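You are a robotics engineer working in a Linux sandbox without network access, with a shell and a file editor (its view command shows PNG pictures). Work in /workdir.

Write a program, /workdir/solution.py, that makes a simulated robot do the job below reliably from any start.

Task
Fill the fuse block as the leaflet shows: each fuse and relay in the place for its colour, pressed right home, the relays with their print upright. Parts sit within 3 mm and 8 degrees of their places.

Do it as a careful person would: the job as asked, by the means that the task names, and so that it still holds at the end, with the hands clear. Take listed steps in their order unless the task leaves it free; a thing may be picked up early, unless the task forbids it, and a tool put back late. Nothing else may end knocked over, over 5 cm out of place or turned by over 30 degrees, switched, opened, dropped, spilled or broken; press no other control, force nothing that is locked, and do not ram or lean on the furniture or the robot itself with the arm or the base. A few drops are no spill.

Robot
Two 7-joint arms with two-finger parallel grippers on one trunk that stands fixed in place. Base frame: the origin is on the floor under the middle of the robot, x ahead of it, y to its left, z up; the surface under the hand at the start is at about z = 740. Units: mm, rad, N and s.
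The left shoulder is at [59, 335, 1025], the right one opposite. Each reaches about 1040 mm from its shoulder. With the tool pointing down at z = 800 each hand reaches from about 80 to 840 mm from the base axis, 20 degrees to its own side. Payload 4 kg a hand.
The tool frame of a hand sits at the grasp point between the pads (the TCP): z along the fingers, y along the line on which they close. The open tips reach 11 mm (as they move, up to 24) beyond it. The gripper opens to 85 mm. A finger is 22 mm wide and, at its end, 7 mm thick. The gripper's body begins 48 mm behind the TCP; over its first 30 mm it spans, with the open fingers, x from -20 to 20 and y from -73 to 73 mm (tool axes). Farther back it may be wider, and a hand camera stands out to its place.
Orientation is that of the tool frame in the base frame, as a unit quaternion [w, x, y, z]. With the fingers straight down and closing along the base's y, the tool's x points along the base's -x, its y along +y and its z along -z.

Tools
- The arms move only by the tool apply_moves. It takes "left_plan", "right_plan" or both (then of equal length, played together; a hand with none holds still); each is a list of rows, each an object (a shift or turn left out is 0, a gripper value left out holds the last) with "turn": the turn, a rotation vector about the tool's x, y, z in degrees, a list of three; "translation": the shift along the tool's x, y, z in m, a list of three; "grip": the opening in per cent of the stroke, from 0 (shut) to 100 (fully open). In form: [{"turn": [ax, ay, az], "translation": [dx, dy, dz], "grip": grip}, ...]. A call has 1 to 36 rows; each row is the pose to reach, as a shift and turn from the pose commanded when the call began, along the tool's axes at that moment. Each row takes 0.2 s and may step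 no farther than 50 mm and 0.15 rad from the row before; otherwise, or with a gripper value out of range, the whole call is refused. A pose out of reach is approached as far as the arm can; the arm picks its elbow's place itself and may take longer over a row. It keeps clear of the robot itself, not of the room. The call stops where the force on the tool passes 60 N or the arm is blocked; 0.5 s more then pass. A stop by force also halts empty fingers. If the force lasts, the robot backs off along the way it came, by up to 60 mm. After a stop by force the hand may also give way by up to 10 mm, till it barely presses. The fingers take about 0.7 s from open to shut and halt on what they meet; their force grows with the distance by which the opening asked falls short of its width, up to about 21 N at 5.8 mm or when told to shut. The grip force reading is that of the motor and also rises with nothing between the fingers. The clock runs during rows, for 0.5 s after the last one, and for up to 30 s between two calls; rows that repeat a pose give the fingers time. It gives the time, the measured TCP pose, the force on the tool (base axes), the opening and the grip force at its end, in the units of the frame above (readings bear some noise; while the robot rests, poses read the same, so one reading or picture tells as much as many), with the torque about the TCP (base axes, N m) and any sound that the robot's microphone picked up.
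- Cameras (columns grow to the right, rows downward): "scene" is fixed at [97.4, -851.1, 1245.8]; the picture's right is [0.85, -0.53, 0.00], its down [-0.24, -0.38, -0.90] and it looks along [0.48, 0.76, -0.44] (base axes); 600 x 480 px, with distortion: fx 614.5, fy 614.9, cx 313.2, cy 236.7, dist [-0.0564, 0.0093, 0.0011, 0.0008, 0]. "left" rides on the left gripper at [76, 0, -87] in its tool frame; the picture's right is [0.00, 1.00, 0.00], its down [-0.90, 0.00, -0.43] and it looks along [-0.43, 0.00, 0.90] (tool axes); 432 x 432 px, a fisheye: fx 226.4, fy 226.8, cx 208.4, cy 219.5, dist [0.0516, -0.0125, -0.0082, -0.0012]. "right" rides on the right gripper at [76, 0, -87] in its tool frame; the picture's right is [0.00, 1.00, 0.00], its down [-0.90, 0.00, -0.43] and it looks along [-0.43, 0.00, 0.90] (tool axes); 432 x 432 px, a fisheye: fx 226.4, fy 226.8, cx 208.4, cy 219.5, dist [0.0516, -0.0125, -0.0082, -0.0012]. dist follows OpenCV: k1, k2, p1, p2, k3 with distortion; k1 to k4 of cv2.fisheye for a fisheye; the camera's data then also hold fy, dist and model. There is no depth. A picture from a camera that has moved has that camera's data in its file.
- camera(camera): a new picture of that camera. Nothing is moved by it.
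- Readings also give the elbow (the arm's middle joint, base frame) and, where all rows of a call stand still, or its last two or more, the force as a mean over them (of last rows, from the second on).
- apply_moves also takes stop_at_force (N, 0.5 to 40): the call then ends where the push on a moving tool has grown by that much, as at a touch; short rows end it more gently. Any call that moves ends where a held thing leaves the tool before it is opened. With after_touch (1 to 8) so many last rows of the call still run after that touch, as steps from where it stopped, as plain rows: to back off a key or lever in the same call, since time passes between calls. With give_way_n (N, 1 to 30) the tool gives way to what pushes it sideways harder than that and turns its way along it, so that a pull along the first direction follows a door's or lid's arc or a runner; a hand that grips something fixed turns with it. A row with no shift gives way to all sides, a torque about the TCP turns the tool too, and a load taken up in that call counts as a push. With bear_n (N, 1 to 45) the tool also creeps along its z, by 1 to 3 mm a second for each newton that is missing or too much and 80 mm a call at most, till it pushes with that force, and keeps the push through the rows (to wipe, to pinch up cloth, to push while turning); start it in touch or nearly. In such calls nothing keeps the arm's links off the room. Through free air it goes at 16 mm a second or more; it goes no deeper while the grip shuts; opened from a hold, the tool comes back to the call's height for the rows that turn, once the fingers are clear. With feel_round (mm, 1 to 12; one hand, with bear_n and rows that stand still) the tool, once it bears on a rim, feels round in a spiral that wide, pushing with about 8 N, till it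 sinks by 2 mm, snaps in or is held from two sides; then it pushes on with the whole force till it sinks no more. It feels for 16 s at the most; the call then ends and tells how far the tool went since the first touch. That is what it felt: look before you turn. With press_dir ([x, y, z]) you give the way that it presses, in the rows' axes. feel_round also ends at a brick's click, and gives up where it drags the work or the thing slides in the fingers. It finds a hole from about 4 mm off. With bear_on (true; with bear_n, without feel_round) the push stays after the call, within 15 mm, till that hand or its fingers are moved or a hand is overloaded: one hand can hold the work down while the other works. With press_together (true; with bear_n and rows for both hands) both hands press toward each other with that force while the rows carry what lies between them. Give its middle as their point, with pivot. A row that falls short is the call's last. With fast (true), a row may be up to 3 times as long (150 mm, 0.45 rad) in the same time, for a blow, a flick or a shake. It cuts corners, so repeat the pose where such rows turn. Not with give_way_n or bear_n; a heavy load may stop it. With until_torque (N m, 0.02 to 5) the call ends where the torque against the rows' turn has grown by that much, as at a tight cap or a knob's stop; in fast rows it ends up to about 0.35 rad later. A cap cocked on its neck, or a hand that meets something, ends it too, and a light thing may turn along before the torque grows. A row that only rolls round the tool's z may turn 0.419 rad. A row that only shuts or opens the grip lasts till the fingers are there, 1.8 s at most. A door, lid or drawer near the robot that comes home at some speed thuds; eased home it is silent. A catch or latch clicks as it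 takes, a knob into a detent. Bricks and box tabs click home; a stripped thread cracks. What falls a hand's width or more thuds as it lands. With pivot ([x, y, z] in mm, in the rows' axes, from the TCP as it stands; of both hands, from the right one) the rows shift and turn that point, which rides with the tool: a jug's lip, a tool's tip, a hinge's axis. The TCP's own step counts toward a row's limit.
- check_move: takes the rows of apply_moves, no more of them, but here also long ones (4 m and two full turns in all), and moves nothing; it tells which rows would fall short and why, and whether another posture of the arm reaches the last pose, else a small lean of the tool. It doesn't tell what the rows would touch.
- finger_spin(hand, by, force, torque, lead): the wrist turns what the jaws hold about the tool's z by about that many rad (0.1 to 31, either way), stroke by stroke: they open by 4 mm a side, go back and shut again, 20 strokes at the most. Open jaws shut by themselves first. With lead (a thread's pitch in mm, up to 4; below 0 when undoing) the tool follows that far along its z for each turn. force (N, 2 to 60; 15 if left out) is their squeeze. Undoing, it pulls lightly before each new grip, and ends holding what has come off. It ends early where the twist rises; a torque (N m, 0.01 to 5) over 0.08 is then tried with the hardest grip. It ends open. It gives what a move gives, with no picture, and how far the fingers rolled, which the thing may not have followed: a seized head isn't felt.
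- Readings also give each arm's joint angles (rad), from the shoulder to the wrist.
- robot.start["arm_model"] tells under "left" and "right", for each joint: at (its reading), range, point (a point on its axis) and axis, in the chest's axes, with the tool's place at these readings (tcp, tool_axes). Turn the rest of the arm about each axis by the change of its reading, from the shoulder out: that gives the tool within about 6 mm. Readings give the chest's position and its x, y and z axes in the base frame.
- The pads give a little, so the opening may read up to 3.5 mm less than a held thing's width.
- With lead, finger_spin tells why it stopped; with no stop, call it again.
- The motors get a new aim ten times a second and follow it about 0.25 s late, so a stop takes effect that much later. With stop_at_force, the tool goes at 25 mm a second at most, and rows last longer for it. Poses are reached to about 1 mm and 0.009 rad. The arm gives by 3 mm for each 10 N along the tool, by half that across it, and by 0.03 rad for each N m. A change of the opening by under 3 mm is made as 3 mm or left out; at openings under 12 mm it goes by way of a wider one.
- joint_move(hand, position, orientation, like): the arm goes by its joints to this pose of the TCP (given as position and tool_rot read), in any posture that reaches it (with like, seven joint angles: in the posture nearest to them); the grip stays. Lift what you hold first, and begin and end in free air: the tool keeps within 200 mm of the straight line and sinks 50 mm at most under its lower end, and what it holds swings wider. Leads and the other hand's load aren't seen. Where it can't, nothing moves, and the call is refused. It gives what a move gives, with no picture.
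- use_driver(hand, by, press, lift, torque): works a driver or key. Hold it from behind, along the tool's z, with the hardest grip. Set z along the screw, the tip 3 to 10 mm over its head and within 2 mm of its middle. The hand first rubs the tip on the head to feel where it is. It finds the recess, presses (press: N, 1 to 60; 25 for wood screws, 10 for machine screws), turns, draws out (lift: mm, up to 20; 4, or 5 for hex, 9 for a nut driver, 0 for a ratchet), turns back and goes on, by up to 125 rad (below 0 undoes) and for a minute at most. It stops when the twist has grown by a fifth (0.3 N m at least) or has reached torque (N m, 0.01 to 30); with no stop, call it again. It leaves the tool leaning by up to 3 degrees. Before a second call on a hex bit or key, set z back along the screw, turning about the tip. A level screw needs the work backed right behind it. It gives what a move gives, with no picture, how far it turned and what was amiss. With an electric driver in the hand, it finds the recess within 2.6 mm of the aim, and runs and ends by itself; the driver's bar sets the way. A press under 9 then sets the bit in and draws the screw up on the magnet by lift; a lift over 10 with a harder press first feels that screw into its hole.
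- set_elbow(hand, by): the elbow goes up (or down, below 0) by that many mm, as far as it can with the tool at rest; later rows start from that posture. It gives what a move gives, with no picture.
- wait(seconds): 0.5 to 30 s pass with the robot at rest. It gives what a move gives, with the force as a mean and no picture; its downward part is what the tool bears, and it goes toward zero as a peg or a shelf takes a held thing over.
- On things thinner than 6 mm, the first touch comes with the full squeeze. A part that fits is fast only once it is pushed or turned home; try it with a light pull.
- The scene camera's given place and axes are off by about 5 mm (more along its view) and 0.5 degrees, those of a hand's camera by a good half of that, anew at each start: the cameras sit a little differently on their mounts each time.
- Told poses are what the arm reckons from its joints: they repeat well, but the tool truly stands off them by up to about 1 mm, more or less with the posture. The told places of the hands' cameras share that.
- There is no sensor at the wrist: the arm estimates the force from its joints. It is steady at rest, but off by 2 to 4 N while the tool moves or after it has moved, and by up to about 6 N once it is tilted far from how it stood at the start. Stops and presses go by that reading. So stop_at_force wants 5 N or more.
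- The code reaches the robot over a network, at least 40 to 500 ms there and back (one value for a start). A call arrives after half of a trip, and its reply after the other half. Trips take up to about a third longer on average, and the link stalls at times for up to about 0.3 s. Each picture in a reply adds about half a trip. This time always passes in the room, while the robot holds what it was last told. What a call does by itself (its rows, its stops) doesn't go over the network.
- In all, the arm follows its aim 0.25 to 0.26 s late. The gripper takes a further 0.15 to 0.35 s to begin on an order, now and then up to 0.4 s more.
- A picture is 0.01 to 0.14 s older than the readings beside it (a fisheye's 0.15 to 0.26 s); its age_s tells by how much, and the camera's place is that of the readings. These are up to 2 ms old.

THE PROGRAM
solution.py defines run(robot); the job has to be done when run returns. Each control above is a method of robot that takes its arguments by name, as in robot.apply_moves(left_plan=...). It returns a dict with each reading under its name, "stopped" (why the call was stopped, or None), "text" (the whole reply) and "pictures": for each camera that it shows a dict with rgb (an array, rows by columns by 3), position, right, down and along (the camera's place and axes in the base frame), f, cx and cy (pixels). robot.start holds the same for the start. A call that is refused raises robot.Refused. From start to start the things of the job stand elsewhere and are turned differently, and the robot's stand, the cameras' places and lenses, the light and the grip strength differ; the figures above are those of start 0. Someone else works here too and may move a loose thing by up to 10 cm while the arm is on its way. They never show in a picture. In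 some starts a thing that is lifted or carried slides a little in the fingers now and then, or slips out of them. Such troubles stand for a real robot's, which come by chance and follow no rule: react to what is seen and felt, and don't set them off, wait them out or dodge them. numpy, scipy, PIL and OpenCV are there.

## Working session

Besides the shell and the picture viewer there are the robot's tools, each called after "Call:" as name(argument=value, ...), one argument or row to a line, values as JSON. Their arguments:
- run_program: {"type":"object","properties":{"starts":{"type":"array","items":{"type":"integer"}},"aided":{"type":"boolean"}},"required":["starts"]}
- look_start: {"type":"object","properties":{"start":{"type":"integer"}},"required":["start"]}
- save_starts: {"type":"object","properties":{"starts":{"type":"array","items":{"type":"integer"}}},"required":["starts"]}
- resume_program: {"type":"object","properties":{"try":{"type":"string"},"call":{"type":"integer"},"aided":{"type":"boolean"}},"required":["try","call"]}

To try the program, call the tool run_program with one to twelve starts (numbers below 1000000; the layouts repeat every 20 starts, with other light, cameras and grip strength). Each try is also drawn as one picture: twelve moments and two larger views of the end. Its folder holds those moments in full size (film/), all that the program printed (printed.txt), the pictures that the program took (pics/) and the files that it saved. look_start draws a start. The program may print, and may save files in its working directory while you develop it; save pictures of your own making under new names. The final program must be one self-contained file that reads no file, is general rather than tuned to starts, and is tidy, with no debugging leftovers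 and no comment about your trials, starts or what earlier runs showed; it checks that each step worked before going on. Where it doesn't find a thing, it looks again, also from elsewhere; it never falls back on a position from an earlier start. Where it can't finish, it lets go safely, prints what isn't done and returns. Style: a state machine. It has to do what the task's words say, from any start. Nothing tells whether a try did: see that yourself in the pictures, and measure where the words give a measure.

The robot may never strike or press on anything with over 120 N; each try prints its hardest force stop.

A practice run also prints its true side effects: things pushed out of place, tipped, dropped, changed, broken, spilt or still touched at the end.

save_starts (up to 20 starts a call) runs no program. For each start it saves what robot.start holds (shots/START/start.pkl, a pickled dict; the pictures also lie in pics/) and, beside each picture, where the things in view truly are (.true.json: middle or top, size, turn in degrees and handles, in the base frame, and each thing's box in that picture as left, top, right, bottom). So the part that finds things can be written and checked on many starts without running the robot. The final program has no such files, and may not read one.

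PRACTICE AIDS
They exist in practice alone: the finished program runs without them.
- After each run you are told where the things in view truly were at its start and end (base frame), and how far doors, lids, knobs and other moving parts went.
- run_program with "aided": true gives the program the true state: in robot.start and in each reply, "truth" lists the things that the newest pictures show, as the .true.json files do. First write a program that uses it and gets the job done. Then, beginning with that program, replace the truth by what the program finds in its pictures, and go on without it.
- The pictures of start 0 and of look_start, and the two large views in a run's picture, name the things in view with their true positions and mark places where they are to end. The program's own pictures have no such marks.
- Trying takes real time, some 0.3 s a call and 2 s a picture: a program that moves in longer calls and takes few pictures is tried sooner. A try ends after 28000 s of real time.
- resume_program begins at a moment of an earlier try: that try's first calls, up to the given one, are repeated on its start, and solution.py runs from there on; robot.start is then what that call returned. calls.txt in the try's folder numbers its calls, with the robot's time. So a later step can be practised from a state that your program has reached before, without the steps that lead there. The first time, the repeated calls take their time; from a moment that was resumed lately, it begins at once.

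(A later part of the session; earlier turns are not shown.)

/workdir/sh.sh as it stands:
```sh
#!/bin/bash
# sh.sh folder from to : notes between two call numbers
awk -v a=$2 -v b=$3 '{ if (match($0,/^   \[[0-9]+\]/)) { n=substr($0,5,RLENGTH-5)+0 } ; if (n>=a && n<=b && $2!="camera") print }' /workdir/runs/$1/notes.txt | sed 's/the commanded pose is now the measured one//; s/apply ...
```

```bash
cd /workdir && Q=1 ./sh.sh 020_start18 762 790 200; echo; Q=1 ./sh.sh 020_start14 772 787 200
```

```text
choose t1512.6 n762 
approach t1512.6 n762 grey s6 at [ 392.  -113.   752.3] pins [-0. -0. 10.] sc 1.67 shift right cost 6.2 op 40.0 h 20
[763] joint r 0 p [340.4,-131.7,858.7] op 85.1 q [0.61,0.37,-0.01,2.12,0.01,0.66,-0.28] 
[764] r 2 p [340.2,-132.5,829.6] op 40.0 q [0.6,0.43,-0.01,2.15,0.01,0.55,-0.26] 
[766] r 3 p [391.7,-112.7,821.6] op 40.0 q [0.56,0.53,-0.01,1.99,0.01,0.62,-0.23] 
[768] r 2 p [391.9,-113.0,811.0] op 40.0 q [0.57,0.56,-0.01,2.0,0.01,0.58,-0.24] 
pick t1522.0 n768 grey s6 at [ 392.1 -113.   752.3] pins [ 0. -0. 10.] sc 1.75 shift right cost 6.2 op 40.0 h 20
[769] r 10 stop_at_force p [392.4,-113.3,771.4] op 40.0 q [0.57,0.65,-0.01,2.02,0.01,0.47,-0.24] 
[770] r 1 p [392.4,-113.3,771.8] op 28.1 q [0.57,0.64,-0.01,2.02,0.01,0.47,-0.24] 
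[771] r 3 p [392.5,-112.9,796.4] op 28.1 q [0.57,0.59,-0.01,2.01,0.01,0.54,-0.24] 
lay_down t1527.5 n771 grey s6 at [ 392.1 -113.   752.3] pins [ 0. -0. 10.] sc 1.75 held [-0.2 -0.  19.1] [  0.  -0. -57.]
[772] r 17 p [397.2,-110.4,802.1] op 28.1 q [0.84,1.1,-0.53,2.53,-1.15,-1.61,-0.18] 
[773] r 2 p [397.0,-112.8,801.6] op 28.1 q [0.66,1.25,-0.79,2.53,-1.17,-1.88,-0.08] 
TROUBLE the right arm fell short of its goal
recover t1535.0 n773 grey s6 at [ 392.1 -113.   752.3] pins [ 0. -0. 10.] sc 1.75 held [-0.2 -0.  19.1] [  0.  -0. -57.]
[774] r 1 p [396.7,-112.6,801.7] op 28.1 q [0.67,1.25,-0.79,2.53,-1.17,-1.89,-0.09] 
[775] r 4 p [389.6,-111.6,806.4] op 28.1 q [0.61,1.34,-0.95,2.53,-1.22,-2.05,-0.04] 
[776] r 4 p [383.0,-109.6,810.4] op 28.1 q [0.63,1.34,-0.97,2.53,-1.25,-2.05,-0.06] 
TROUBLE the right arm fell short of its goal
recover t1537.9 n776 grey s6 at [ 392.1 -113.   752.3] pins [ 0. -0. 10.] sc 1.75 held [-0.2 -0.  19.1] [  0.  -0. -57.]
[777] r 1 p [383.3,-109.7,810.6] op 28.1 q [0.63,1.33,-0.97,2.53,-1.25,-2.05,-0.06] 
[778] r 4 p [375.7,-108.6,814.8] op 28.1 q [0.66,1.33,-0.99,2.54,-1.29,-2.06,-0.08] 
[779] r 4 p [362.6,-107.0,822.8] op 28.1 q [0.7,1.31,-1.02,2.53,-1.38,-2.05,-0.11] 
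TROUBLE the right arm fell short of its goal
recover t1540.8 n779 grey s6 at [ 392.1 -113.   752.3] pins [ 0. -0. 10.] sc 1.75 held [-0.2 -0.  19.1] [  0.  -0. -57.]
[780] r 1 p [362.7,-107.0,822.7] op 28.1 q [0.7,1.31,-1.02,2.53,-1.38,-2.05,-0.11] 
[781] r 4 p [323.8,-103.5,846.5] op 28.1 q [0.85,1.26,-1.11,2.53,-1.61,-2.05,-0.23] 
[782] r 2 p [320.4,-103.5,849.3] op 28.1 q [0.85,1.25,-1.13,2.53,-1.63,-2.04,-0.23] 
TROUBLE the right arm fell short of its goal
recover t1543.9 n782 grey s6 at [ 392.1 -113.   752.3] pins [ 0. -0. 10.] sc 1.75 held [-0.2 -0.  19.1] [  0.  -0. -57.]
[783] r 1 p [320.5,-103.5,849.2] op 28.1 q [0.85,1.25,-1.13,2.53,-1.63,-2.04,-0.23] 
lay_down t1544.8 n783 grey s6 at [ 392.1 -113.   752.3] pins [ 0. -0. 10.] sc 1.75 held [-0.2 -0.  19.1] [  0.  -0. -57.]
[784] r 12 p [410.1,-103.2,811.7] op 28.1 q [-0.17,1.14,-1.39,1.9,-1.94,-1.28,1.49] 
[785] r 3 p [410.2,-104.0,854.8] op 28.1 q [-0.19,1.08,-1.47,1.86,-2.02,-1.35,1.53] 
[786] REFUSED joint_move it found no way there; nothing moved
TROUBLE a move of the right arm was refused: it found no way there; nothing moved
recover t1549.5 n786 grey s6 at [ 392.1 -113.   752.3] pins [ 0. -0. 10.] sc 1.75 held [-0.2 -0.  19.1] [  0.  -0. -57.]
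[787] r 1 p [410.1,-103.9,854.3] op 28.1 q [-0.19,1.08,-1.47,1.86,-2.02,-1.35,1.53] 
lay_down t1550.6 n787 grey s6 at [ 392.1 -113.   752.3] pins [ 0. -0. 10.] sc 1.75 held [-0.2 -0.  19.1] [  0.  -0. -57.]
[788] r 17 p [395.8,-114.7,800.8] op 28.1 q [0.58,1.35,-0.93,2.53,-1.17,-2.05,-0.02] 
[789] r 2 p [395.5,-115.4,799.6] op 28.1 q [0.58,1.36,-0.93,2.53,-1.17,-2.05,-0.02] 
TROUBLE the right arm fell short of its goal
recover t1555.6 n789 grey s6 at [ 392.1 -113.   752.3] pins [ 0. -0. 10.] sc 1.75 held [-0.2 -0.  19.1] [  0.  -0. -57.]
[790] r 1 p [395.4,-115.6,799.5] op 28.1 q [0.58,1.36,-0.93,2.53,-1.18,-2.05,-0.02] 

[773] r 4 p [535.0,-101.9,813.6] op 41.0 q [0.43,0.76,-0.03,1.52,0.03,0.86,-2.45] 
pick t1371.9 n773 grey s6 at [536.4 -98.9 754.1] pins [-4. -9. -0.] sc 1.61 pass right cost 1.6 op 40.0 h -113
[774] r 10 stop_at_force p [535.3,-101.6,773.1] op 41.0 q [0.42,0.83,-0.04,1.54,0.05,0.77,-2.47] 
[775] r 1 p [535.4,-101.6,773.5] op 28.1 q [0.42,0.83,-0.04,1.54,0.05,0.77,-2.47] 
[776] r 3 p [535.1,-101.5,798.6] op 28.1 q [0.42,0.79,-0.04,1.53,0.04,0.83,-2.46] 
hand_over t1376.8 n776 grey s6 at [536.4 -98.9 754.1] pins [-4. -9. -0.] sc 1.61 held [-3.1  0.  18.9] [57.  0.  0.]
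[777] r 3 p [523.9,-101.7,811.4] op 28.1 q [0.43,0.75,-0.04,1.56,0.04,0.83,-2.47] 
[778] joint r 0 p [523.7,-101.0,810.4] op 28.1 q [0.45,0.75,-0.02,1.56,0.02,0.83,0.24] 
[779] r 24 p [339.3,68.6,805.8] op 28.1 q [0.36,0.92,-0.47,2.46,0.2,-0.94,0.52] 
[780] r 2 p [338.7,68.6,775.3] op 28.1 q [0.38,1.03,-0.44,2.45,0.23,-1.02,0.56] 
[781] r 1 p [338.7,68.5,775.3] op 42.1 q [0.38,1.03,-0.44,2.45,0.22,-1.02,0.56] 
[782] r 4 p [329.3,42.4,797.8] op 42.1 q [0.16,1.07,-0.69,2.53,0.08,-1.0,0.83] 
[783] r 2 p [329.7,41.1,798.4] op 42.1 q [0.05,1.17,-0.86,2.53,-0.06,-1.0,1.05] 
TROUBLE the right arm fell short of its goal
recover t1396.7 n783 grey s6 at [536.4 -98.9 754.1] pins [-4. -9. -0.] sc 1.61 held [-3.1  0.  18.9] [57.  0.  0.]
[784] r 1 p [329.5,41.0,799.2] op 0.0 q [0.05,1.16,-0.86,2.53,-0.06,-1.0,1.04] 
[785] r 1 p [329.5,41.0,799.1] op 10.1 q [0.05,1.16,-0.86,2.53,-0.06,-1.0,1.04] 
[786] r 4 p [330.1,40.7,799.6] op 10.1 q [0.01,1.21,-0.93,2.53,-0.12,-1.0,1.15] 
[787] r 4 p [329.6,39.7,800.6] op 10.1 q [-0.04,1.27,-1.01,2.53,-0.19,-1.02,1.25] 
TROUBLE the right arm fell short of its goal
recover t1401.2 n787 grey s6 at [536.4 -98.9 754.1] pins [-4. -9. -0.] sc 1.61
```

```bash
cd /workdir && ./sh.sh 020_start4 88 300 150 | grep -v "^\[.*op 8[45]\.[0-9] $" | awk 'NR<=135' | grep -vE "^\[[0-9]+\] (joint|[lr] [0-9]+ p)" 
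```

```text
pick t151.7 n93 yellow s2 at [435.3 -56.1 744.5] pins [10. -3. -1.] sc 2.60 pass right cost 1.3 op 41.0 h -16
[94] r 10 stop_at_force p [440.6,-57.7,764.8] op 40.8 
hand_over t156.8 n96 yellow s2 at [435.3 -56.1 744.5] pins [10. -3. -1.] sc 2.60 held [-5.6 -0.  20.2] [57.  0.  3.]
[105] l 7 stop_at_force p [463.7,-104.7,813.1] op 22.4 
inspect t178.3 n108 yellow s2 at [435.3 -56.1 744.5] pins [10. -3. -1.] sc 2.60 held [ 0.1 -0.  19.4] [ 0. -0. 57.]
insert t179.6 n111 yellow s2 at [435.3 -56.1 744.5] pins [10. -3. -1.] sc 2.60 held [ 0.1 -0.  19.4] [ 0. -0. 57.]
INJECT drop at [-62.4  40.4  33.6]
TROUBLE injected: dropped
recover t192.8 n118 yellow s2 at [435.3 -56.1 744.5] pins [10. -3. -1.] sc 2.60 held [ 0.1 -0.  19.4] [ 0. -0. 57.]
search t196.7 n121 yellow s2 at [435.3 -56.1 744.5] pins [10. -3. -1.] sc 2.60
choose t212.5 n135 
approach t212.5 n135 yellow s2 at [400.5 149.8 744.5] pins [ 5. -8. -1.] sc 2.01 pass left cost 2.0 op 41.0 h -58
pick t228.6 n142 yellow s2 at [400.1 149.6 744.5] pins [ 5. -8. -1.] sc 2.70 pass left cost 1.9 op 41.0 h -58
[143] l 10 stop_at_force p [401.1,142.9,764.8] op 40.8 
hand_over t233.5 n145 yellow s2 at [400.1 149.6 744.5] pins [ 5. -8. -1.] sc 2.70 held [-6.2 -0.  20.3] [57. -0.  3.]
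TROUBLE the part has slipped out of the fingers
recover t247.3 n148 yellow s2 at [400.1 149.6 744.5] pins [ 5. -8. -1.] sc 2.70 held [-6.2 -0.  20.3] [57. -0.  3.]
search t250.4 n151 yellow s2 at [400.1 149.6 744.5] pins [ 5. -8. -1.] sc 2.70
choose t267.6 n165 
approach t267.6 n165 yellow s2 at [456.1 -74.2 757.1] pins [ -0.  -0. -10.] sc 1.02 insert right cost 0.3 op 20.0 h -7
pick t283.0 n170 yellow s2 at [457.2 -74.6 763.4] pins [  0.  -0. -10.] sc 1.53 insert right cost 0.3 op 20.0 h -7
[171] r 10 stop_at_force p [457.3,-74.9,782.8] op 20.0 
insert t287.9 n173 yellow s2 at [457.2 -74.6 763.4] pins [  0.  -0. -10.] sc 1.53 held [-0.1 -0.  19.4] [ 0. -0. 57.]
[176] r 7 bear_n p [553.3,-62.3,816.7] op 7.2  the right tool went since the first touch=[1.2,1.4,-0.4]
show t310.7 n178 yellow s2 at [457.2 -74.6 763.4] pins [  0.  -0. -10.] sc 1.53 held [-0.1 -0.  19.4] [ 0. -0. 57.]
inspect t320.2 n181 yellow s2 at [457.2 -74.6 763.4] pins [  0.  -0. -10.] sc 1.53 held [-0.1 -0.  19.4] [ 0. -0. 57.]
insert t321.5 n184 yellow s2 at [457.2 -74.6 763.4] pins [  0.  -0. -10.] sc 1.53 held [-3.   0.  30.8] [-6.  0. 57.]
[190] r 7 bear_n p [553.9,-62.4,815.9] op 7.2  the right tool went since the first touch=[0.8,1.3,-2.3]
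press t353.5 n193 yellow s2 at [457.2 -74.6 763.4] pins [  0.  -0. -10.] sc 1.53
[197] l 8 stop_at_force p [549.9,-65.0,832.3] op 0.0 row 6 (left hand): TOUCH; 
[199] l 6 stop_at_force p [549.8,-64.9,832.3] op 0.0 row 4 (left hand): TOUCH; 
pressed 13.399999999999977
TROUBLE the yellow fuse isn't home
recover t366.7 n200 yellow s2 at [457.2 -74.6 763.4] pins [  0.  -0. -10.] sc 1.53
survey t366.7 n200 yellow s2 at [457.2 -74.6 763.4] pins [  0.  -0. -10.] sc 1.53
choose t412.5 n248 
approach t412.5 n248 yellow s2 at [554.7 -63.5 785.5] pins [ -0.  -0. -10.] sc 1.57 insert right cost 0.3 op 20.0 h -0
pick t432.6 n253 yellow s2 at [555.1 -63.2 784.7] pins [ -0.   0. -10.] sc 1.76 insert right cost 0.3 op 20.0 h -1
[254] r 10 stop_at_force p [555.4,-63.0,803.9] op 19.6 
insert t437.5 n256 yellow s2 at [555.1 -63.2 784.7] pins [ -0.   0. -10.] sc 1.76 held [-0.3  0.  19.2] [-0. -0. 57.]
[259] r 7 bear_n p [552.0,-63.5,803.8] op 7.2  the right tool went since the first touch=[-0.8,-0.5,-0.2]
press t461.7 n262 yellow s2 at [555.1 -63.2 784.7] pins [ -0.   0. -10.] sc 1.76
[265] l 8 stop_at_force p [549.7,-64.4,832.1] op 0.0 row 6 (left hand): TOUCH; 
[267] l 6 stop_at_force p [549.7,-64.2,832.3] op 0.0 row 4 (left hand): TOUCH; 
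pressed 13.399999999999977
TROUBLE the yellow fuse isn't home
recover t474.0 n268 yellow s2 at [555.1 -63.2 784.7] pins [ -0.   0. -10.] sc 1.76
search t474.0 n268 yellow s2 at [555.1 -63.2 784.7] pins [ -0.   0. -10.] sc 1.76
choose t487.2 n281 
approach t487.2 n281 yellow s2 at [551.3 -63.8 785.3] pins [ -0.   0. -10.] sc 1.83 insert right cost 0.3 op 20.0 h -3
pick t502.7 n286 yellow s2 at [552.1 -63.9 784.7] pins [ -0.  -0. -10.] sc 1.78 insert right cost 0.3 op 20.0 h -1
[287] r 10 stop_at_force p [552.8,-63.8,803.6] op 20.4 
```

```bash
cd /workdir && wc -l src/*.py rec.py && cat src/p1_base.py
```

```text
   544 src/p1_base.py
   135 src/p2_block.py
   443 src/p3_vision.py
    72 src/p4_leaflet.py
   156 src/p5_plan.py
   551 src/p6_job.py
   152 rec.py
  2053 total
"""Fill a fuse block as its leaflet shows, with two arms and their hand cameras.

Lengths are in mm, forces in N, angles in degrees (joint angles in rad).
"""
import collections
import functools
import heapq
import itertools
import math
from typing import NamedTuple

import cv2
import numpy as np
from scipy import ndimage
from scipy.optimize import least_squares, linear_sum_assignment, minimize
from scipy.spatial.transform import Rotation

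HANDS = ("left", "right")
OTHER = {"left": "right", "right": "left"}
SIDE = {"left": 1, "right": -1}
UP = np.array([0.0, 0.0, 1.0])
NOMINAL_TABLE = 740.0


class Trouble(Exception):
    """A step did not work out as planned."""


class Refusal(Trouble):
    """The robot would not make a move."""


# ------------------------------------------------------------------ geometry

def about(axis, degrees):
    """Rotation matrix about the x, y or z axis."""
    c, s = math.cos(math.radians(degrees)), math.sin(math.radians(degrees))
    i, j = {"x": (1, 2), "y": (2, 0), "z": (0, 1)}[axis]
    rot = np.eye(3)
    rot[i, i], rot[i, j], rot[j, i], rot[j, j] = c, -s, s, c
    return rot


def from_rotvec(vector):
    return cv2.Rodrigues(np.asarray(vector, float))[0]


def to_rotvec(rot):
    return Rotation.from_matrix(rot).as_rotvec()


def turned_onto(vector, goal):
    """The least rotation that turns a vector into the goal's direction."""
    return Rotation.align_vectors(goal, vector)[0].as_matrix()


def heading(vector):
    return math.degrees(math.atan2(vector[1], vector[0]))


def wrap(degrees, period=360.0):
    return (degrees + period / 2) % period - period / 2


def level(degrees):
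    """Level unit vector with this heading."""
    return about("z", degrees)[:, 0]


def downward(camera_heading):
    """Tool orientation with the fingers down and the camera standing out toward this heading."""
    return about("z", camera_heading) @ np.diag([1.0, -1.0, -1.0])


class Pose:
    """A place and an orientation; pose * other chains them, pose(points) carries points along."""

    def __init__(self, pos=(0, 0, 0), rot=None):
        self.pos = np.array(pos, float)
        self.rot = np.eye(3) if rot is None else np.array(rot, float)

    def __call__(self, points):
        return np.asarray(points, float) @ self.rot.T + self.pos

    def __mul__(self, other):
        return Pose(self(other.pos), self.rot @ other.rot)

    def inverse(self):
        return Pose(-self.rot.T @ self.pos, self.rot.T)

    def local(self, points):
        return (np.asarray(points, float) - self.pos) @ self.rot

    def shifted(self, shift):
        return Pose(self.pos + shift, self.rot)

    def at_height(self, z):
        return Pose([self.pos[0], self.pos[1], z], self.rot)

    def nudged(self, step):
        """Moved along and turned about its own axes by six numbers (mm, degrees)."""
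        return self * Pose(step[:3], from_rotvec(np.radians(step[3:])))


def turn_between(pose, other):
    return math.degrees(np.linalg.norm(to_rotvec(pose.rot.T @ other.rot)))


def corners(box):
    """The eight corners of a box given as ((x0, x1), (y0, y1), (z0, z1)); with more values, all their combinations."""
    return np.array(list(itertools.product(*box)), float)


def box_distance(points, box):
    """Distance of points from a box, below zero inside it."""
    box = np.asarray(box, float)
    beyond = np.abs(points - box.mean(1)) - np.ptp(box, 1) / 2
    return np.linalg.norm(beyond.clip(0), axis=-1) + beyond.max(-1).clip(None, 0)


def surface_points(box, spacing):
    points = corners([np.linspace(low, high, math.ceil((high - low) / spacing) + 1) for low, high in box])
    return points[box_distance(points, box) > -0.01]


# ------------------------------------------------------------------ gripper

STROKE = 85.0
HAND_BOXES = [((-20, 20), (-45, 45), (-78, -48)), ((-45, 45), (-30, 30), (-330, -78)),
              ((-30, 30), (-45, 45), (-330, -78)), ((45, 108), (-28, 28), (-128, -62))]


def tip_reach(opening):
    """How far the fingertips reach beyond the TCP at this opening."""
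    return math.sqrt(57.2 ** 2 - (opening / 2 - 5.3) ** 2) - 33.3


def finger_boxes(opening):
    """Pads, their backs and the links of both fingers, in the tool frame."""
    half, tip = opening / 2, tip_reach(opening)
    one = [((-11, 11), (half, half + 7.5), (tip - 38, tip)),
           ((-8, 8), (half, half + 14), (tip - 38, tip - 5)),
           ((-19, 19), (half - 1, half + 18), (tip - 50, tip - 38)),
           ((-14, 14), (half, half + 34), (tip - 56, tip - 38))]
    return one + [(x, (-y[1], -y[0]), z) for x, y, z in one]


@functools.cache
def hand_points(opening):
    """Points on the hand's surface in the tool frame, closest together on the fingertips."""
    boxes = finger_boxes(opening) + HAND_BOXES
    fine, coarse = (np.vstack([surface_points(box, spacing) for box in some])
                    for some, spacing in ((boxes[:8], 4.0), (boxes, 20.0)))
    return np.vstack([fine[fine[:, 2] > tip_reach(opening) - 9.5], coarse])


# ------------------------------------------------------------------ pictures

class View:
    """A hand camera's picture, with the tool's pose and the camera's place on the tool."""

    def __init__(self, picture, arm):
        self.rgb = np.ascontiguousarray(picture["rgb"])
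        self.focal = float(picture["f"]), float(picture.get("fy", picture["f"]))
        self.centre = float(picture["cx"]), float(picture["cy"])
        self.dist = [float(term) for term in picture["dist"]]
        axes = np.array([picture["right"], picture["down"], picture["along"]], float).T
        self.told = Pose(picture["position"], Rotation.from_matrix(axes).as_matrix())
        self.hand, self.tool, self.opening = arm.hand, arm.pose, arm.opening
        self.correct(arm.mount_error)

    def correct(self, mount_error):
        """Take the camera's mounting error into account and mark what the gripper hides."""
        self.camera = self.told.nudged(mount_error)
        v, u = np.indices(self.rgb.shape[:2])
        self.clear = (np.hypot(u - self.centre[0], v - self.centre[1]) < 1.11 * self.focal[0]).astype(np.uint8)
        half, tip = self.opening / 2, tip_reach(self.opening)
        body = [((-20, 20), (-40, 40), (-75, -47))]
        for side in (-1, 1):
            body += [((-20, 20), sorted((side * near, side * far)), (-75, tip - depth))
                     for near, far, depth in ((half - 3, half + 40, 50), (min(half, 25) - 3, 75, 62))]
        self.cover(self.tool, finger_boxes(self.opening) + body)

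    def silhouette(self, points):
        """Mask of the pixels within the outline of these points."""
        mask = np.zeros_like(self.clear)
        cv2.fillConvexPoly(mask, cv2.convexHull(np.round(self.project(points)).astype(np.int32)), 1)
        return cv2.dilate(mask, np.ones((5, 5), np.uint8)) > 0

    def cover(self, pose, boxes):
        """Mark what these boxes hide."""
        for box in boxes:
            self.clear[self.silhouette(pose(corners([(low, (low + high) / 2, high) for low, high in box])))] = 0

    def through_lens(self, x, y, z):
        """Pixel columns and rows of points given in the camera's frame."""
        radius = np.sqrt(x * x + y * y) + 1e-9
        angle = np.minimum(np.arctan2(radius, z), 1.6)
        squared, (k1, k2, k3, k4) = angle * angle, self.dist
        scale = angle * (1 + squared * (k1 + squared * (k2 + squared * (k3 + squared * k4)))) / radius
        return x * scale * self.focal[0] + self.centre[0], y * scale * self.focal[1] + self.centre[1]

    def project(self, points, camera=None):
        """Pixel places of points given in the base frame."""
        return np.stack(self.through_lens(*np.moveaxis((camera or self.camera).local(points), -1, 0)), -1)

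    def sample(self, points):
        """The colours at a grid of points, and whether the gripper leaves each in sight."""
        places = self.project(points).astype(np.float32)
        return cv2.remap(self.rgb, places, None, cv2.INTER_LINEAR), cv2.remap(self.clear, places, None, cv2.INTER_NEAREST) > 0


def plane_grid(pose, x_range, y_range, step):
    """Points of a pose's xy plane; rows run along its x, columns along its y."""
    x = np.arange(x_range[0], x_range[1] + step / 2, step)
    y = np.arange(y_range[0], y_range[1] + step / 2, step)
    return pose.pos + x[:, None, None] * pose.rot[:, 0] + y[None, :, None] * pose.rot[:, 1]


# ------------------------------------------------------------------ arms

LEAST_STRETCH = 256.0
EASY_STRETCH = 700.0
FULL_STRETCH = 724.0
FARTHEST_ACROSS = 190.0
TALLEST_THING = 59.0
CARRY_ROOM = 10.0


class Ground:
    """How high things stand at each place on the table, with a margin around them.

    It is nowhere lower than a lying relay, since loose parts may have been moved.
    """

    def __init__(self, solids, table):
        heights = np.full((300, 500), table + 28, np.float32)
        for points in sorted((pose(corners(box)) for pose, box in solids), key=lambda points: points[:, 2].max()):
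            cv2.fillConvexPoly(heights, cv2.convexHull(self._cells(points)), max(points[:, 2].max(), table + 28))
        self.heights = cv2.dilate(heights, np.ones((7, 7)))

    @staticmethod
    def _cells(points):
        return np.round(points[:, 1::-1] / 4 + (250, 0)).clip(0, (499, 299)).astype(np.int32)

    def room(self, points):
        """Least height of these points over the ground."""
        columns, rows = self._cells(points).T
        return (points[:, 2] - self.heights[rows, columns]).min()


class Chain:
    """An arm's kinematics, used to choose postures with the elbow up and in line with the hand."""

    def __init__(self, model, chest):
        self.at = np.array(model["at"])
        self.limit = np.array(model["range"])
        self.points = chest(model["point"])
        self.axes = np.array(model["axis"]) @ chest.rot.T
        self.tool = chest * Pose(model["tcp"], Rotation.from_matrix(np.array(model["tool_axes"]).T).as_matrix())
        self.shoulder = self.points[1]
        self.wrist_length = np.linalg.norm(self.tool.pos - self.points[5])

    def forward(self, angles):
        """The tool's pose at these joint angles, and its Jacobian (mm and rad for each rad)."""
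        carry, points, axes = Pose(), [], []
        for point, axis, turn in zip(self.points, self.axes, angles - self.at):
            points.append(carry(point))
            axes.append(carry.rot @ axis)
            rot = from_rotvec(axis * turn)
            carry = carry * Pose(point - rot @ point, rot)
        tool = carry * self.tool
        return tool, np.vstack([np.cross(axes, tool.pos - np.array(points)).T, np.array(axes).T])

    def wrist(self, pose):
        """The way from the shoulder to the wrist with the tool at this pose."""
        return pose.pos - pose.rot[:, 2] * self.wrist_length - self.shoulder

    def stretch(self, pose):
        return np.linalg.norm(self.wrist(pose))

    def spans(self, pose):
        """Whether the pose is neither too near for the elbow nor too far."""
        return LEAST_STRETCH < self.stretch(pose) < FULL_STRETCH

    def within_reach(self, pose):
        """This pose, shifted level toward or away from the shoulder as far as is needed to reach it."""
        way = level(heading(self.wrist(pose))) * (1 if self.stretch(pose) < EASY_STRETCH else -1)
        return next(filter(self.spans, (pose.shifted(way * far) for far in range(0, 400, 5))), pose)

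    def posture(self, pose, now):
        """Joint angles that reach the pose, clear of the joints' ends and near to now; None if none do."""
        swing = math.radians(heading(self.wrist(pose))) * np.sign(self.axes[0][2])
        margin = np.array([0.3, 0.3, 0.3, 0.1, 0.3, 0.2, 0.3])
        low, high = self.limit[:, 0] + margin, self.limit[:, 1] - margin
        weight = np.array([1, 1, 1, 300, 300, 300.0])
        best, best_cost = None, math.inf
        for forearm, roll in itertools.product((0.0, -1.3, 1.3), (-2.0, 0.0, 2.0)):
            angles = np.array([swing, 0.7, 0.0, 1.5, forearm, 1.0, roll])
            for _ in range(25):
                tool, jacobian = self.forward(angles)
                miss = np.r_[pose.pos - tool.pos, to_rotvec(pose.rot @ tool.rot.T)] * weight
                excess = np.clip(angles, low, high) - angles
                rows = np.vstack([jacobian * weight[:, None], np.diag(60.0 * (excess != 0)),
                                  5 * np.eye(7)[2], 2 * np.eye(7)])
                step = np.linalg.lstsq(rows, np.r_[miss, 60 * excess, -5 * angles[2], np.zeros(7)], rcond=None)[0]
                angles = angles + step / max(1.0, np.abs(step).max() / 0.6)
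                if np.abs(step).max() < 0.003:
                    break
            if np.linalg.norm(miss) < 4 and np.abs(excess).max() < 0.1 and angles[5] > 0:
                cost = 4 * abs(angles[2]) + abs(angles[4]) + 0.15 * np.abs(angles - now).sum()
                if cost < best_cost:
                    best, best_cost = angles, cost
            if best_cost < 1.2:
                break
        return best


class Arm:
    """One arm with its gripper and camera. It keeps track of the commanded pose, which rows start from."""

    def __init__(self, robot, hand, readings):
        self.robot, self.hand, self.readings = robot, hand, readings
        chest = Pose(readings["chest position"], np.array(readings["chest axes"]).T)
        self.chain = Chain(readings["arm_model"][hand], chest)
        self.mount_error = np.zeros(6)
        self.table, self.front, self.middle = NOMINAL_TABLE, math.inf, 0.0
        self.aim = self.pose
        self.load = []

    @property
    def pose(self):
        w, x, y, z = self.readings[self.hand + "_tool_rot"]
        return Pose(self.readings[self.hand + "_position"], Rotation.from_quat([x, y, z, w]).as_matrix())

    @property
    def opening(self):
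        return self.readings[self.hand + "_opening"]

    @property
    def squeeze(self):
        return self.readings[self.hand + "_finger_force"]

    @property
    def angles(self):
        return np.array(self.readings[self.hand + "_joint angles"])

    def reaches(self, pose):
        """Whether the pose and the air over it are in reach, and not so far across that the other arm is in the way."""
        return (self.chain.spans(pose) and self.chain.spans(pose.shifted(UP * 45))
                and (self.middle - pose.pos[1]) * SIDE[self.hand] < FARTHEST_ACROSS)

    def _call(self, control, goal, **arguments):
        """Use a control of the robot that is to bring the tool to the goal, and return its reply."""
        try:
            reply = control(**arguments)
        except self.robot.Refused as refusal:
            raise Refusal(f"a move of the {self.hand} arm was refused: {refusal}") from refusal
        self.readings.update(reply)
        stopped = reply["stopped"] or ""
        if not stopped:
            self.aim = goal
        elif "measured" in stopped or turn_between(self.pose, goal) > 2:
            self.aim = self.pose
        else:
            self.aim = Pose(self.pose.pos, goal.rot)
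        if "left the tool" in stopped:
            raise Trouble("the part has slipped out of the fingers")
        return reply

    def _unhindered(self, reply):
        if reply["stopped"]:
            raise Trouble(f"the {self.hand} arm was stopped: {reply['stopped']}")

    def _play(self, poses, opening=None, **options):
        """Send these poses as one call's rows and return the reply."""
        rows = []
        for pose in poses:
            step = self.aim.inverse() * pose
            rows.append({"translation": (step.pos / 1000).tolist(), "turn": np.degrees(to_rotvec(step.rot)).tolist()})
            if opening is not None:
                rows[-1]["grip"] = float(np.clip(100 * opening / STROKE, 0, 100))
        return self._call(self.robot.apply_moves, poses[-1], **{self.hand + "_plan": rows}, **options)

    def _lines(self, goals, step):
        """Poses in straight lines from here by way of the goals, at most this step apart."""
        poses = []
        for start, goal in zip((self.aim, *goals), goals):
            turn = to_rotvec(start.rot.T @ goal.rot)
            count = math.ceil(max(np.linalg.norm(goal.pos - start.pos) / step, np.linalg.norm(turn) / 0.12) - 0.01)
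            poses += [Pose(start.pos + (goal.pos - start.pos) * k / count, start.rot @ from_rotvec(turn * k / count))
                      for k in range(1, count + 1)]
        return poses

    def move(self, *goals, opening=None, step=40.0):
        """Go through free air, straight from goal to goal, and come to rest."""
        for _ in range(2):
            poses = [*self._lines(goals, step), goals[-1]]
            for first in range(0, len(poses), 36):
                self._unhindered(self._play(poses[first:first + 36], opening))
            miss = np.linalg.norm(self.pose.pos - goals[-1].pos)
            if miss > 2:
                self.aim = self.pose
            if miss < 4:
                return
            goals = goals[-1:]
        raise Trouble(f"the {self.hand} arm fell short of its goal")

    def rise(self, by):
        self.move(self.aim.shifted(UP * by), step=25)

    def draw_back(self, by):
        """Go back along the fingers."""
        self.move(self.aim * Pose([0, 0, -by]), step=20)

    def touch(self, goal, force=8.0):
        """Go straight toward the goal till the force has grown by so much; tell whether it did."""
        poses = self._lines([goal], 4.0)
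        return any(self._play(poses[first:first + 36], stop_at_force=force)["stopped"]
                   for first in range(0, len(poses), 36))

    def bear(self, force, *goals, **options):
        """Push along the fingers with this force, standing still or sliding slowly along the goals; return the reply.

        A slide ends early where it doesn't fit into one call.
        """
        poses = self._lines(goals, 3.0)[:34] or [self.aim] * 5
        return self._play(poses + poses[-1:] * 2, bear_n=force, **options)

    def feel_down(self, expected, beyond):
        """The tool's height where the fingers meet something, at the expected pose or a little beyond; else None.

        The hand may spring back from a touch, so one that seems too high is repeated.
        """
        goal = expected.shifted(-UP * beyond)
        if not self.touch(goal, 6):
            return None
        first = self.pose.pos[2]
        if first > expected.pos[2] + 2:
            self.rise(6)
            self.touch(goal, 6)
        return min(first, self.pose.pos[2])

    def grip(self, opening):
        """Drive the fingers to this opening and return the one that they reach."""
        self._play([self.aim], opening)
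        return self.opening

    def posture(self, goal, near=None):
        like = self.chain.posture(goal, self.angles if near is None else near)
        if like is None:
            raise Trouble(f"the {self.hand} arm has no posture for {np.round(goal.pos)}")
        return like

    def outline(self, pose):
        """Points of the hand and its load, with the tool at this pose."""
        return pose(np.vstack([hand_points(0), hand_points(round(self.opening)), *self.load]))

    def headroom(self, pose):
        """How far over the tallest things on the table the hand is, with the tool at this pose."""
        return self.outline(pose)[:, 2].min() - self.table - TALLEST_THING

    def raised(self, pose):
        """This pose, raised into free air."""
        return self.chain.within_reach(pose.shifted(UP * max(0, 37 - self.headroom(pose))))

    def go(self, goal, opening=None):
        """Go to a pose by way of the free air over the things on the table and in front of the leaflet.

        A shift is made in straight lines; a turn or a change of posture is made by the joints.
        """
        def way_out(pose):
            return [self.raised(pose), self.raised(pose.shifted([min(0, self.front - pose.pos[0]), 0, 0]))]

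        leaving, coming = way_out(self.aim), way_out(goal)[::-1]
        if turn_between(self.aim, goal) > 20 or (np.abs(self.posture(goal) - self.angles)[2::2] > (0.45, 1.3, 1.3)).any():
            if np.linalg.norm(leaving[-1].pos - self.aim.pos) > 3:
                self.move(*leaving)
            self.travel(coming[0])
            leaving = []
        elif np.linalg.norm(goal.pos - self.aim.pos) < 20:
            leaving = coming = []
        if np.linalg.norm(self.aim.pos - goal.pos) > 0.5 or (opening is not None and abs(opening - self.opening) > 3):
            self.move(*leaving, *coming, goal, opening=opening)

    def _joint_way(self, like):
        """The poses that the tool passes when the joints go straight to these angles."""
        return [self.chain.forward(angles)[0] for angles in np.linspace(self.angles, like, 13)]

    def _by_joints(self, goal, like):
        x, y, z, w = Rotation.from_matrix(goal.rot).as_quat().tolist()
        self._unhindered(self._call(self.robot.joint_move, goal, hand=self.hand, position=goal.pos.tolist(),
                                    orientation=[w, x, y, z], like=like.tolist()))

    def travel(self, goal, near=None, splits=3):
        """Go by the joints to a pose in free air; in shorter legs where the tool would sag or swing wide."""
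        like = self.posture(goal, near)
        way = self._joint_way(like)
        places = np.array([pose.pos for pose in way])
        swing = places - np.linspace(places[0], places[-1], len(way))
        direct = (min(self.headroom(pose) for pose in way) > 15
                  and swing[:, 2].min() > -30 and np.linalg.norm(swing, axis=1).max() < 110
                  and places[:, 0].max() < max(self.front, *places[[0, -1], 0]) + 15)
        if direct or not splits:
            try:
                self._by_joints(goal, like)
                return
            except Refusal:
                if not splits:
                    raise
        halfway = Pose((places[0] + places[-1]) / 2 - UP * swing[:, 2].min() / 4, way[6].rot)
        self.travel(self.raised(halfway), (self.angles + like) / 2, splits - 1)
        self.travel(goal, like, splits - 1)

    def _skimming(self, ground, *goals):
        """Poses from here by way of the goals, each as low as the ground and a gentle slope allow."""
        poses = [self.aim, *self._lines(goals, 20)]
        least = np.array([pose.pos[2] - ground.room(self.outline(pose)) + CARRY_ROOM for pose in poses])
        apart = np.abs(np.subtract.outer(range(len(poses)), range(len(poses))))
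        heights = (least - 10 * (apart - 1).clip(0)).max(1)
        return [self.chain.within_reach(pose.at_height(z)) for pose, z in zip(poses, heights)]

    def carry(self, goal, ground):
        """Bring the load to a pose low over the ground, so that it can't fall far.

        It crosses the table with the fingers down. A large turn is made first, by the joints so that the elbow
        stays up, and away from the table's edge and the leaflet.
        """
        first, last = (Pose(pose.pos, turned_onto(pose.rot[:, 2], -UP) @ pose.rot) for pose in (self.aim, goal))
        first.pos[0] = np.clip(first.pos[0], self.front - 160, self.front)
        like = self.posture(last)
        if abs(like[6] - self.posture(first)[6]) > 0.8 or turn_between(self.aim, first) > 25:
            self.move(*self._skimming(ground, first), step=24)
            swing = heading(self.chain.wrist(last)) - heading(self.chain.wrist(first))
            first = Pose(self.aim.pos, about("z", -swing) @ last.rot)
            like = self.posture(first, like)
            lack = CARRY_ROOM - min(ground.room(self.outline(pose)) for pose in self._joint_way(like))
            if lack > 3:
                self.rise(lack)
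            self._by_joints(Pose(self.aim.pos, first.rot), like)
        self.move(*self._skimming(ground, first, last, goal), goal, step=24)

    def look(self):
        return View(self.robot.camera(camera=self.hand)["pictures"][self.hand], self)
```

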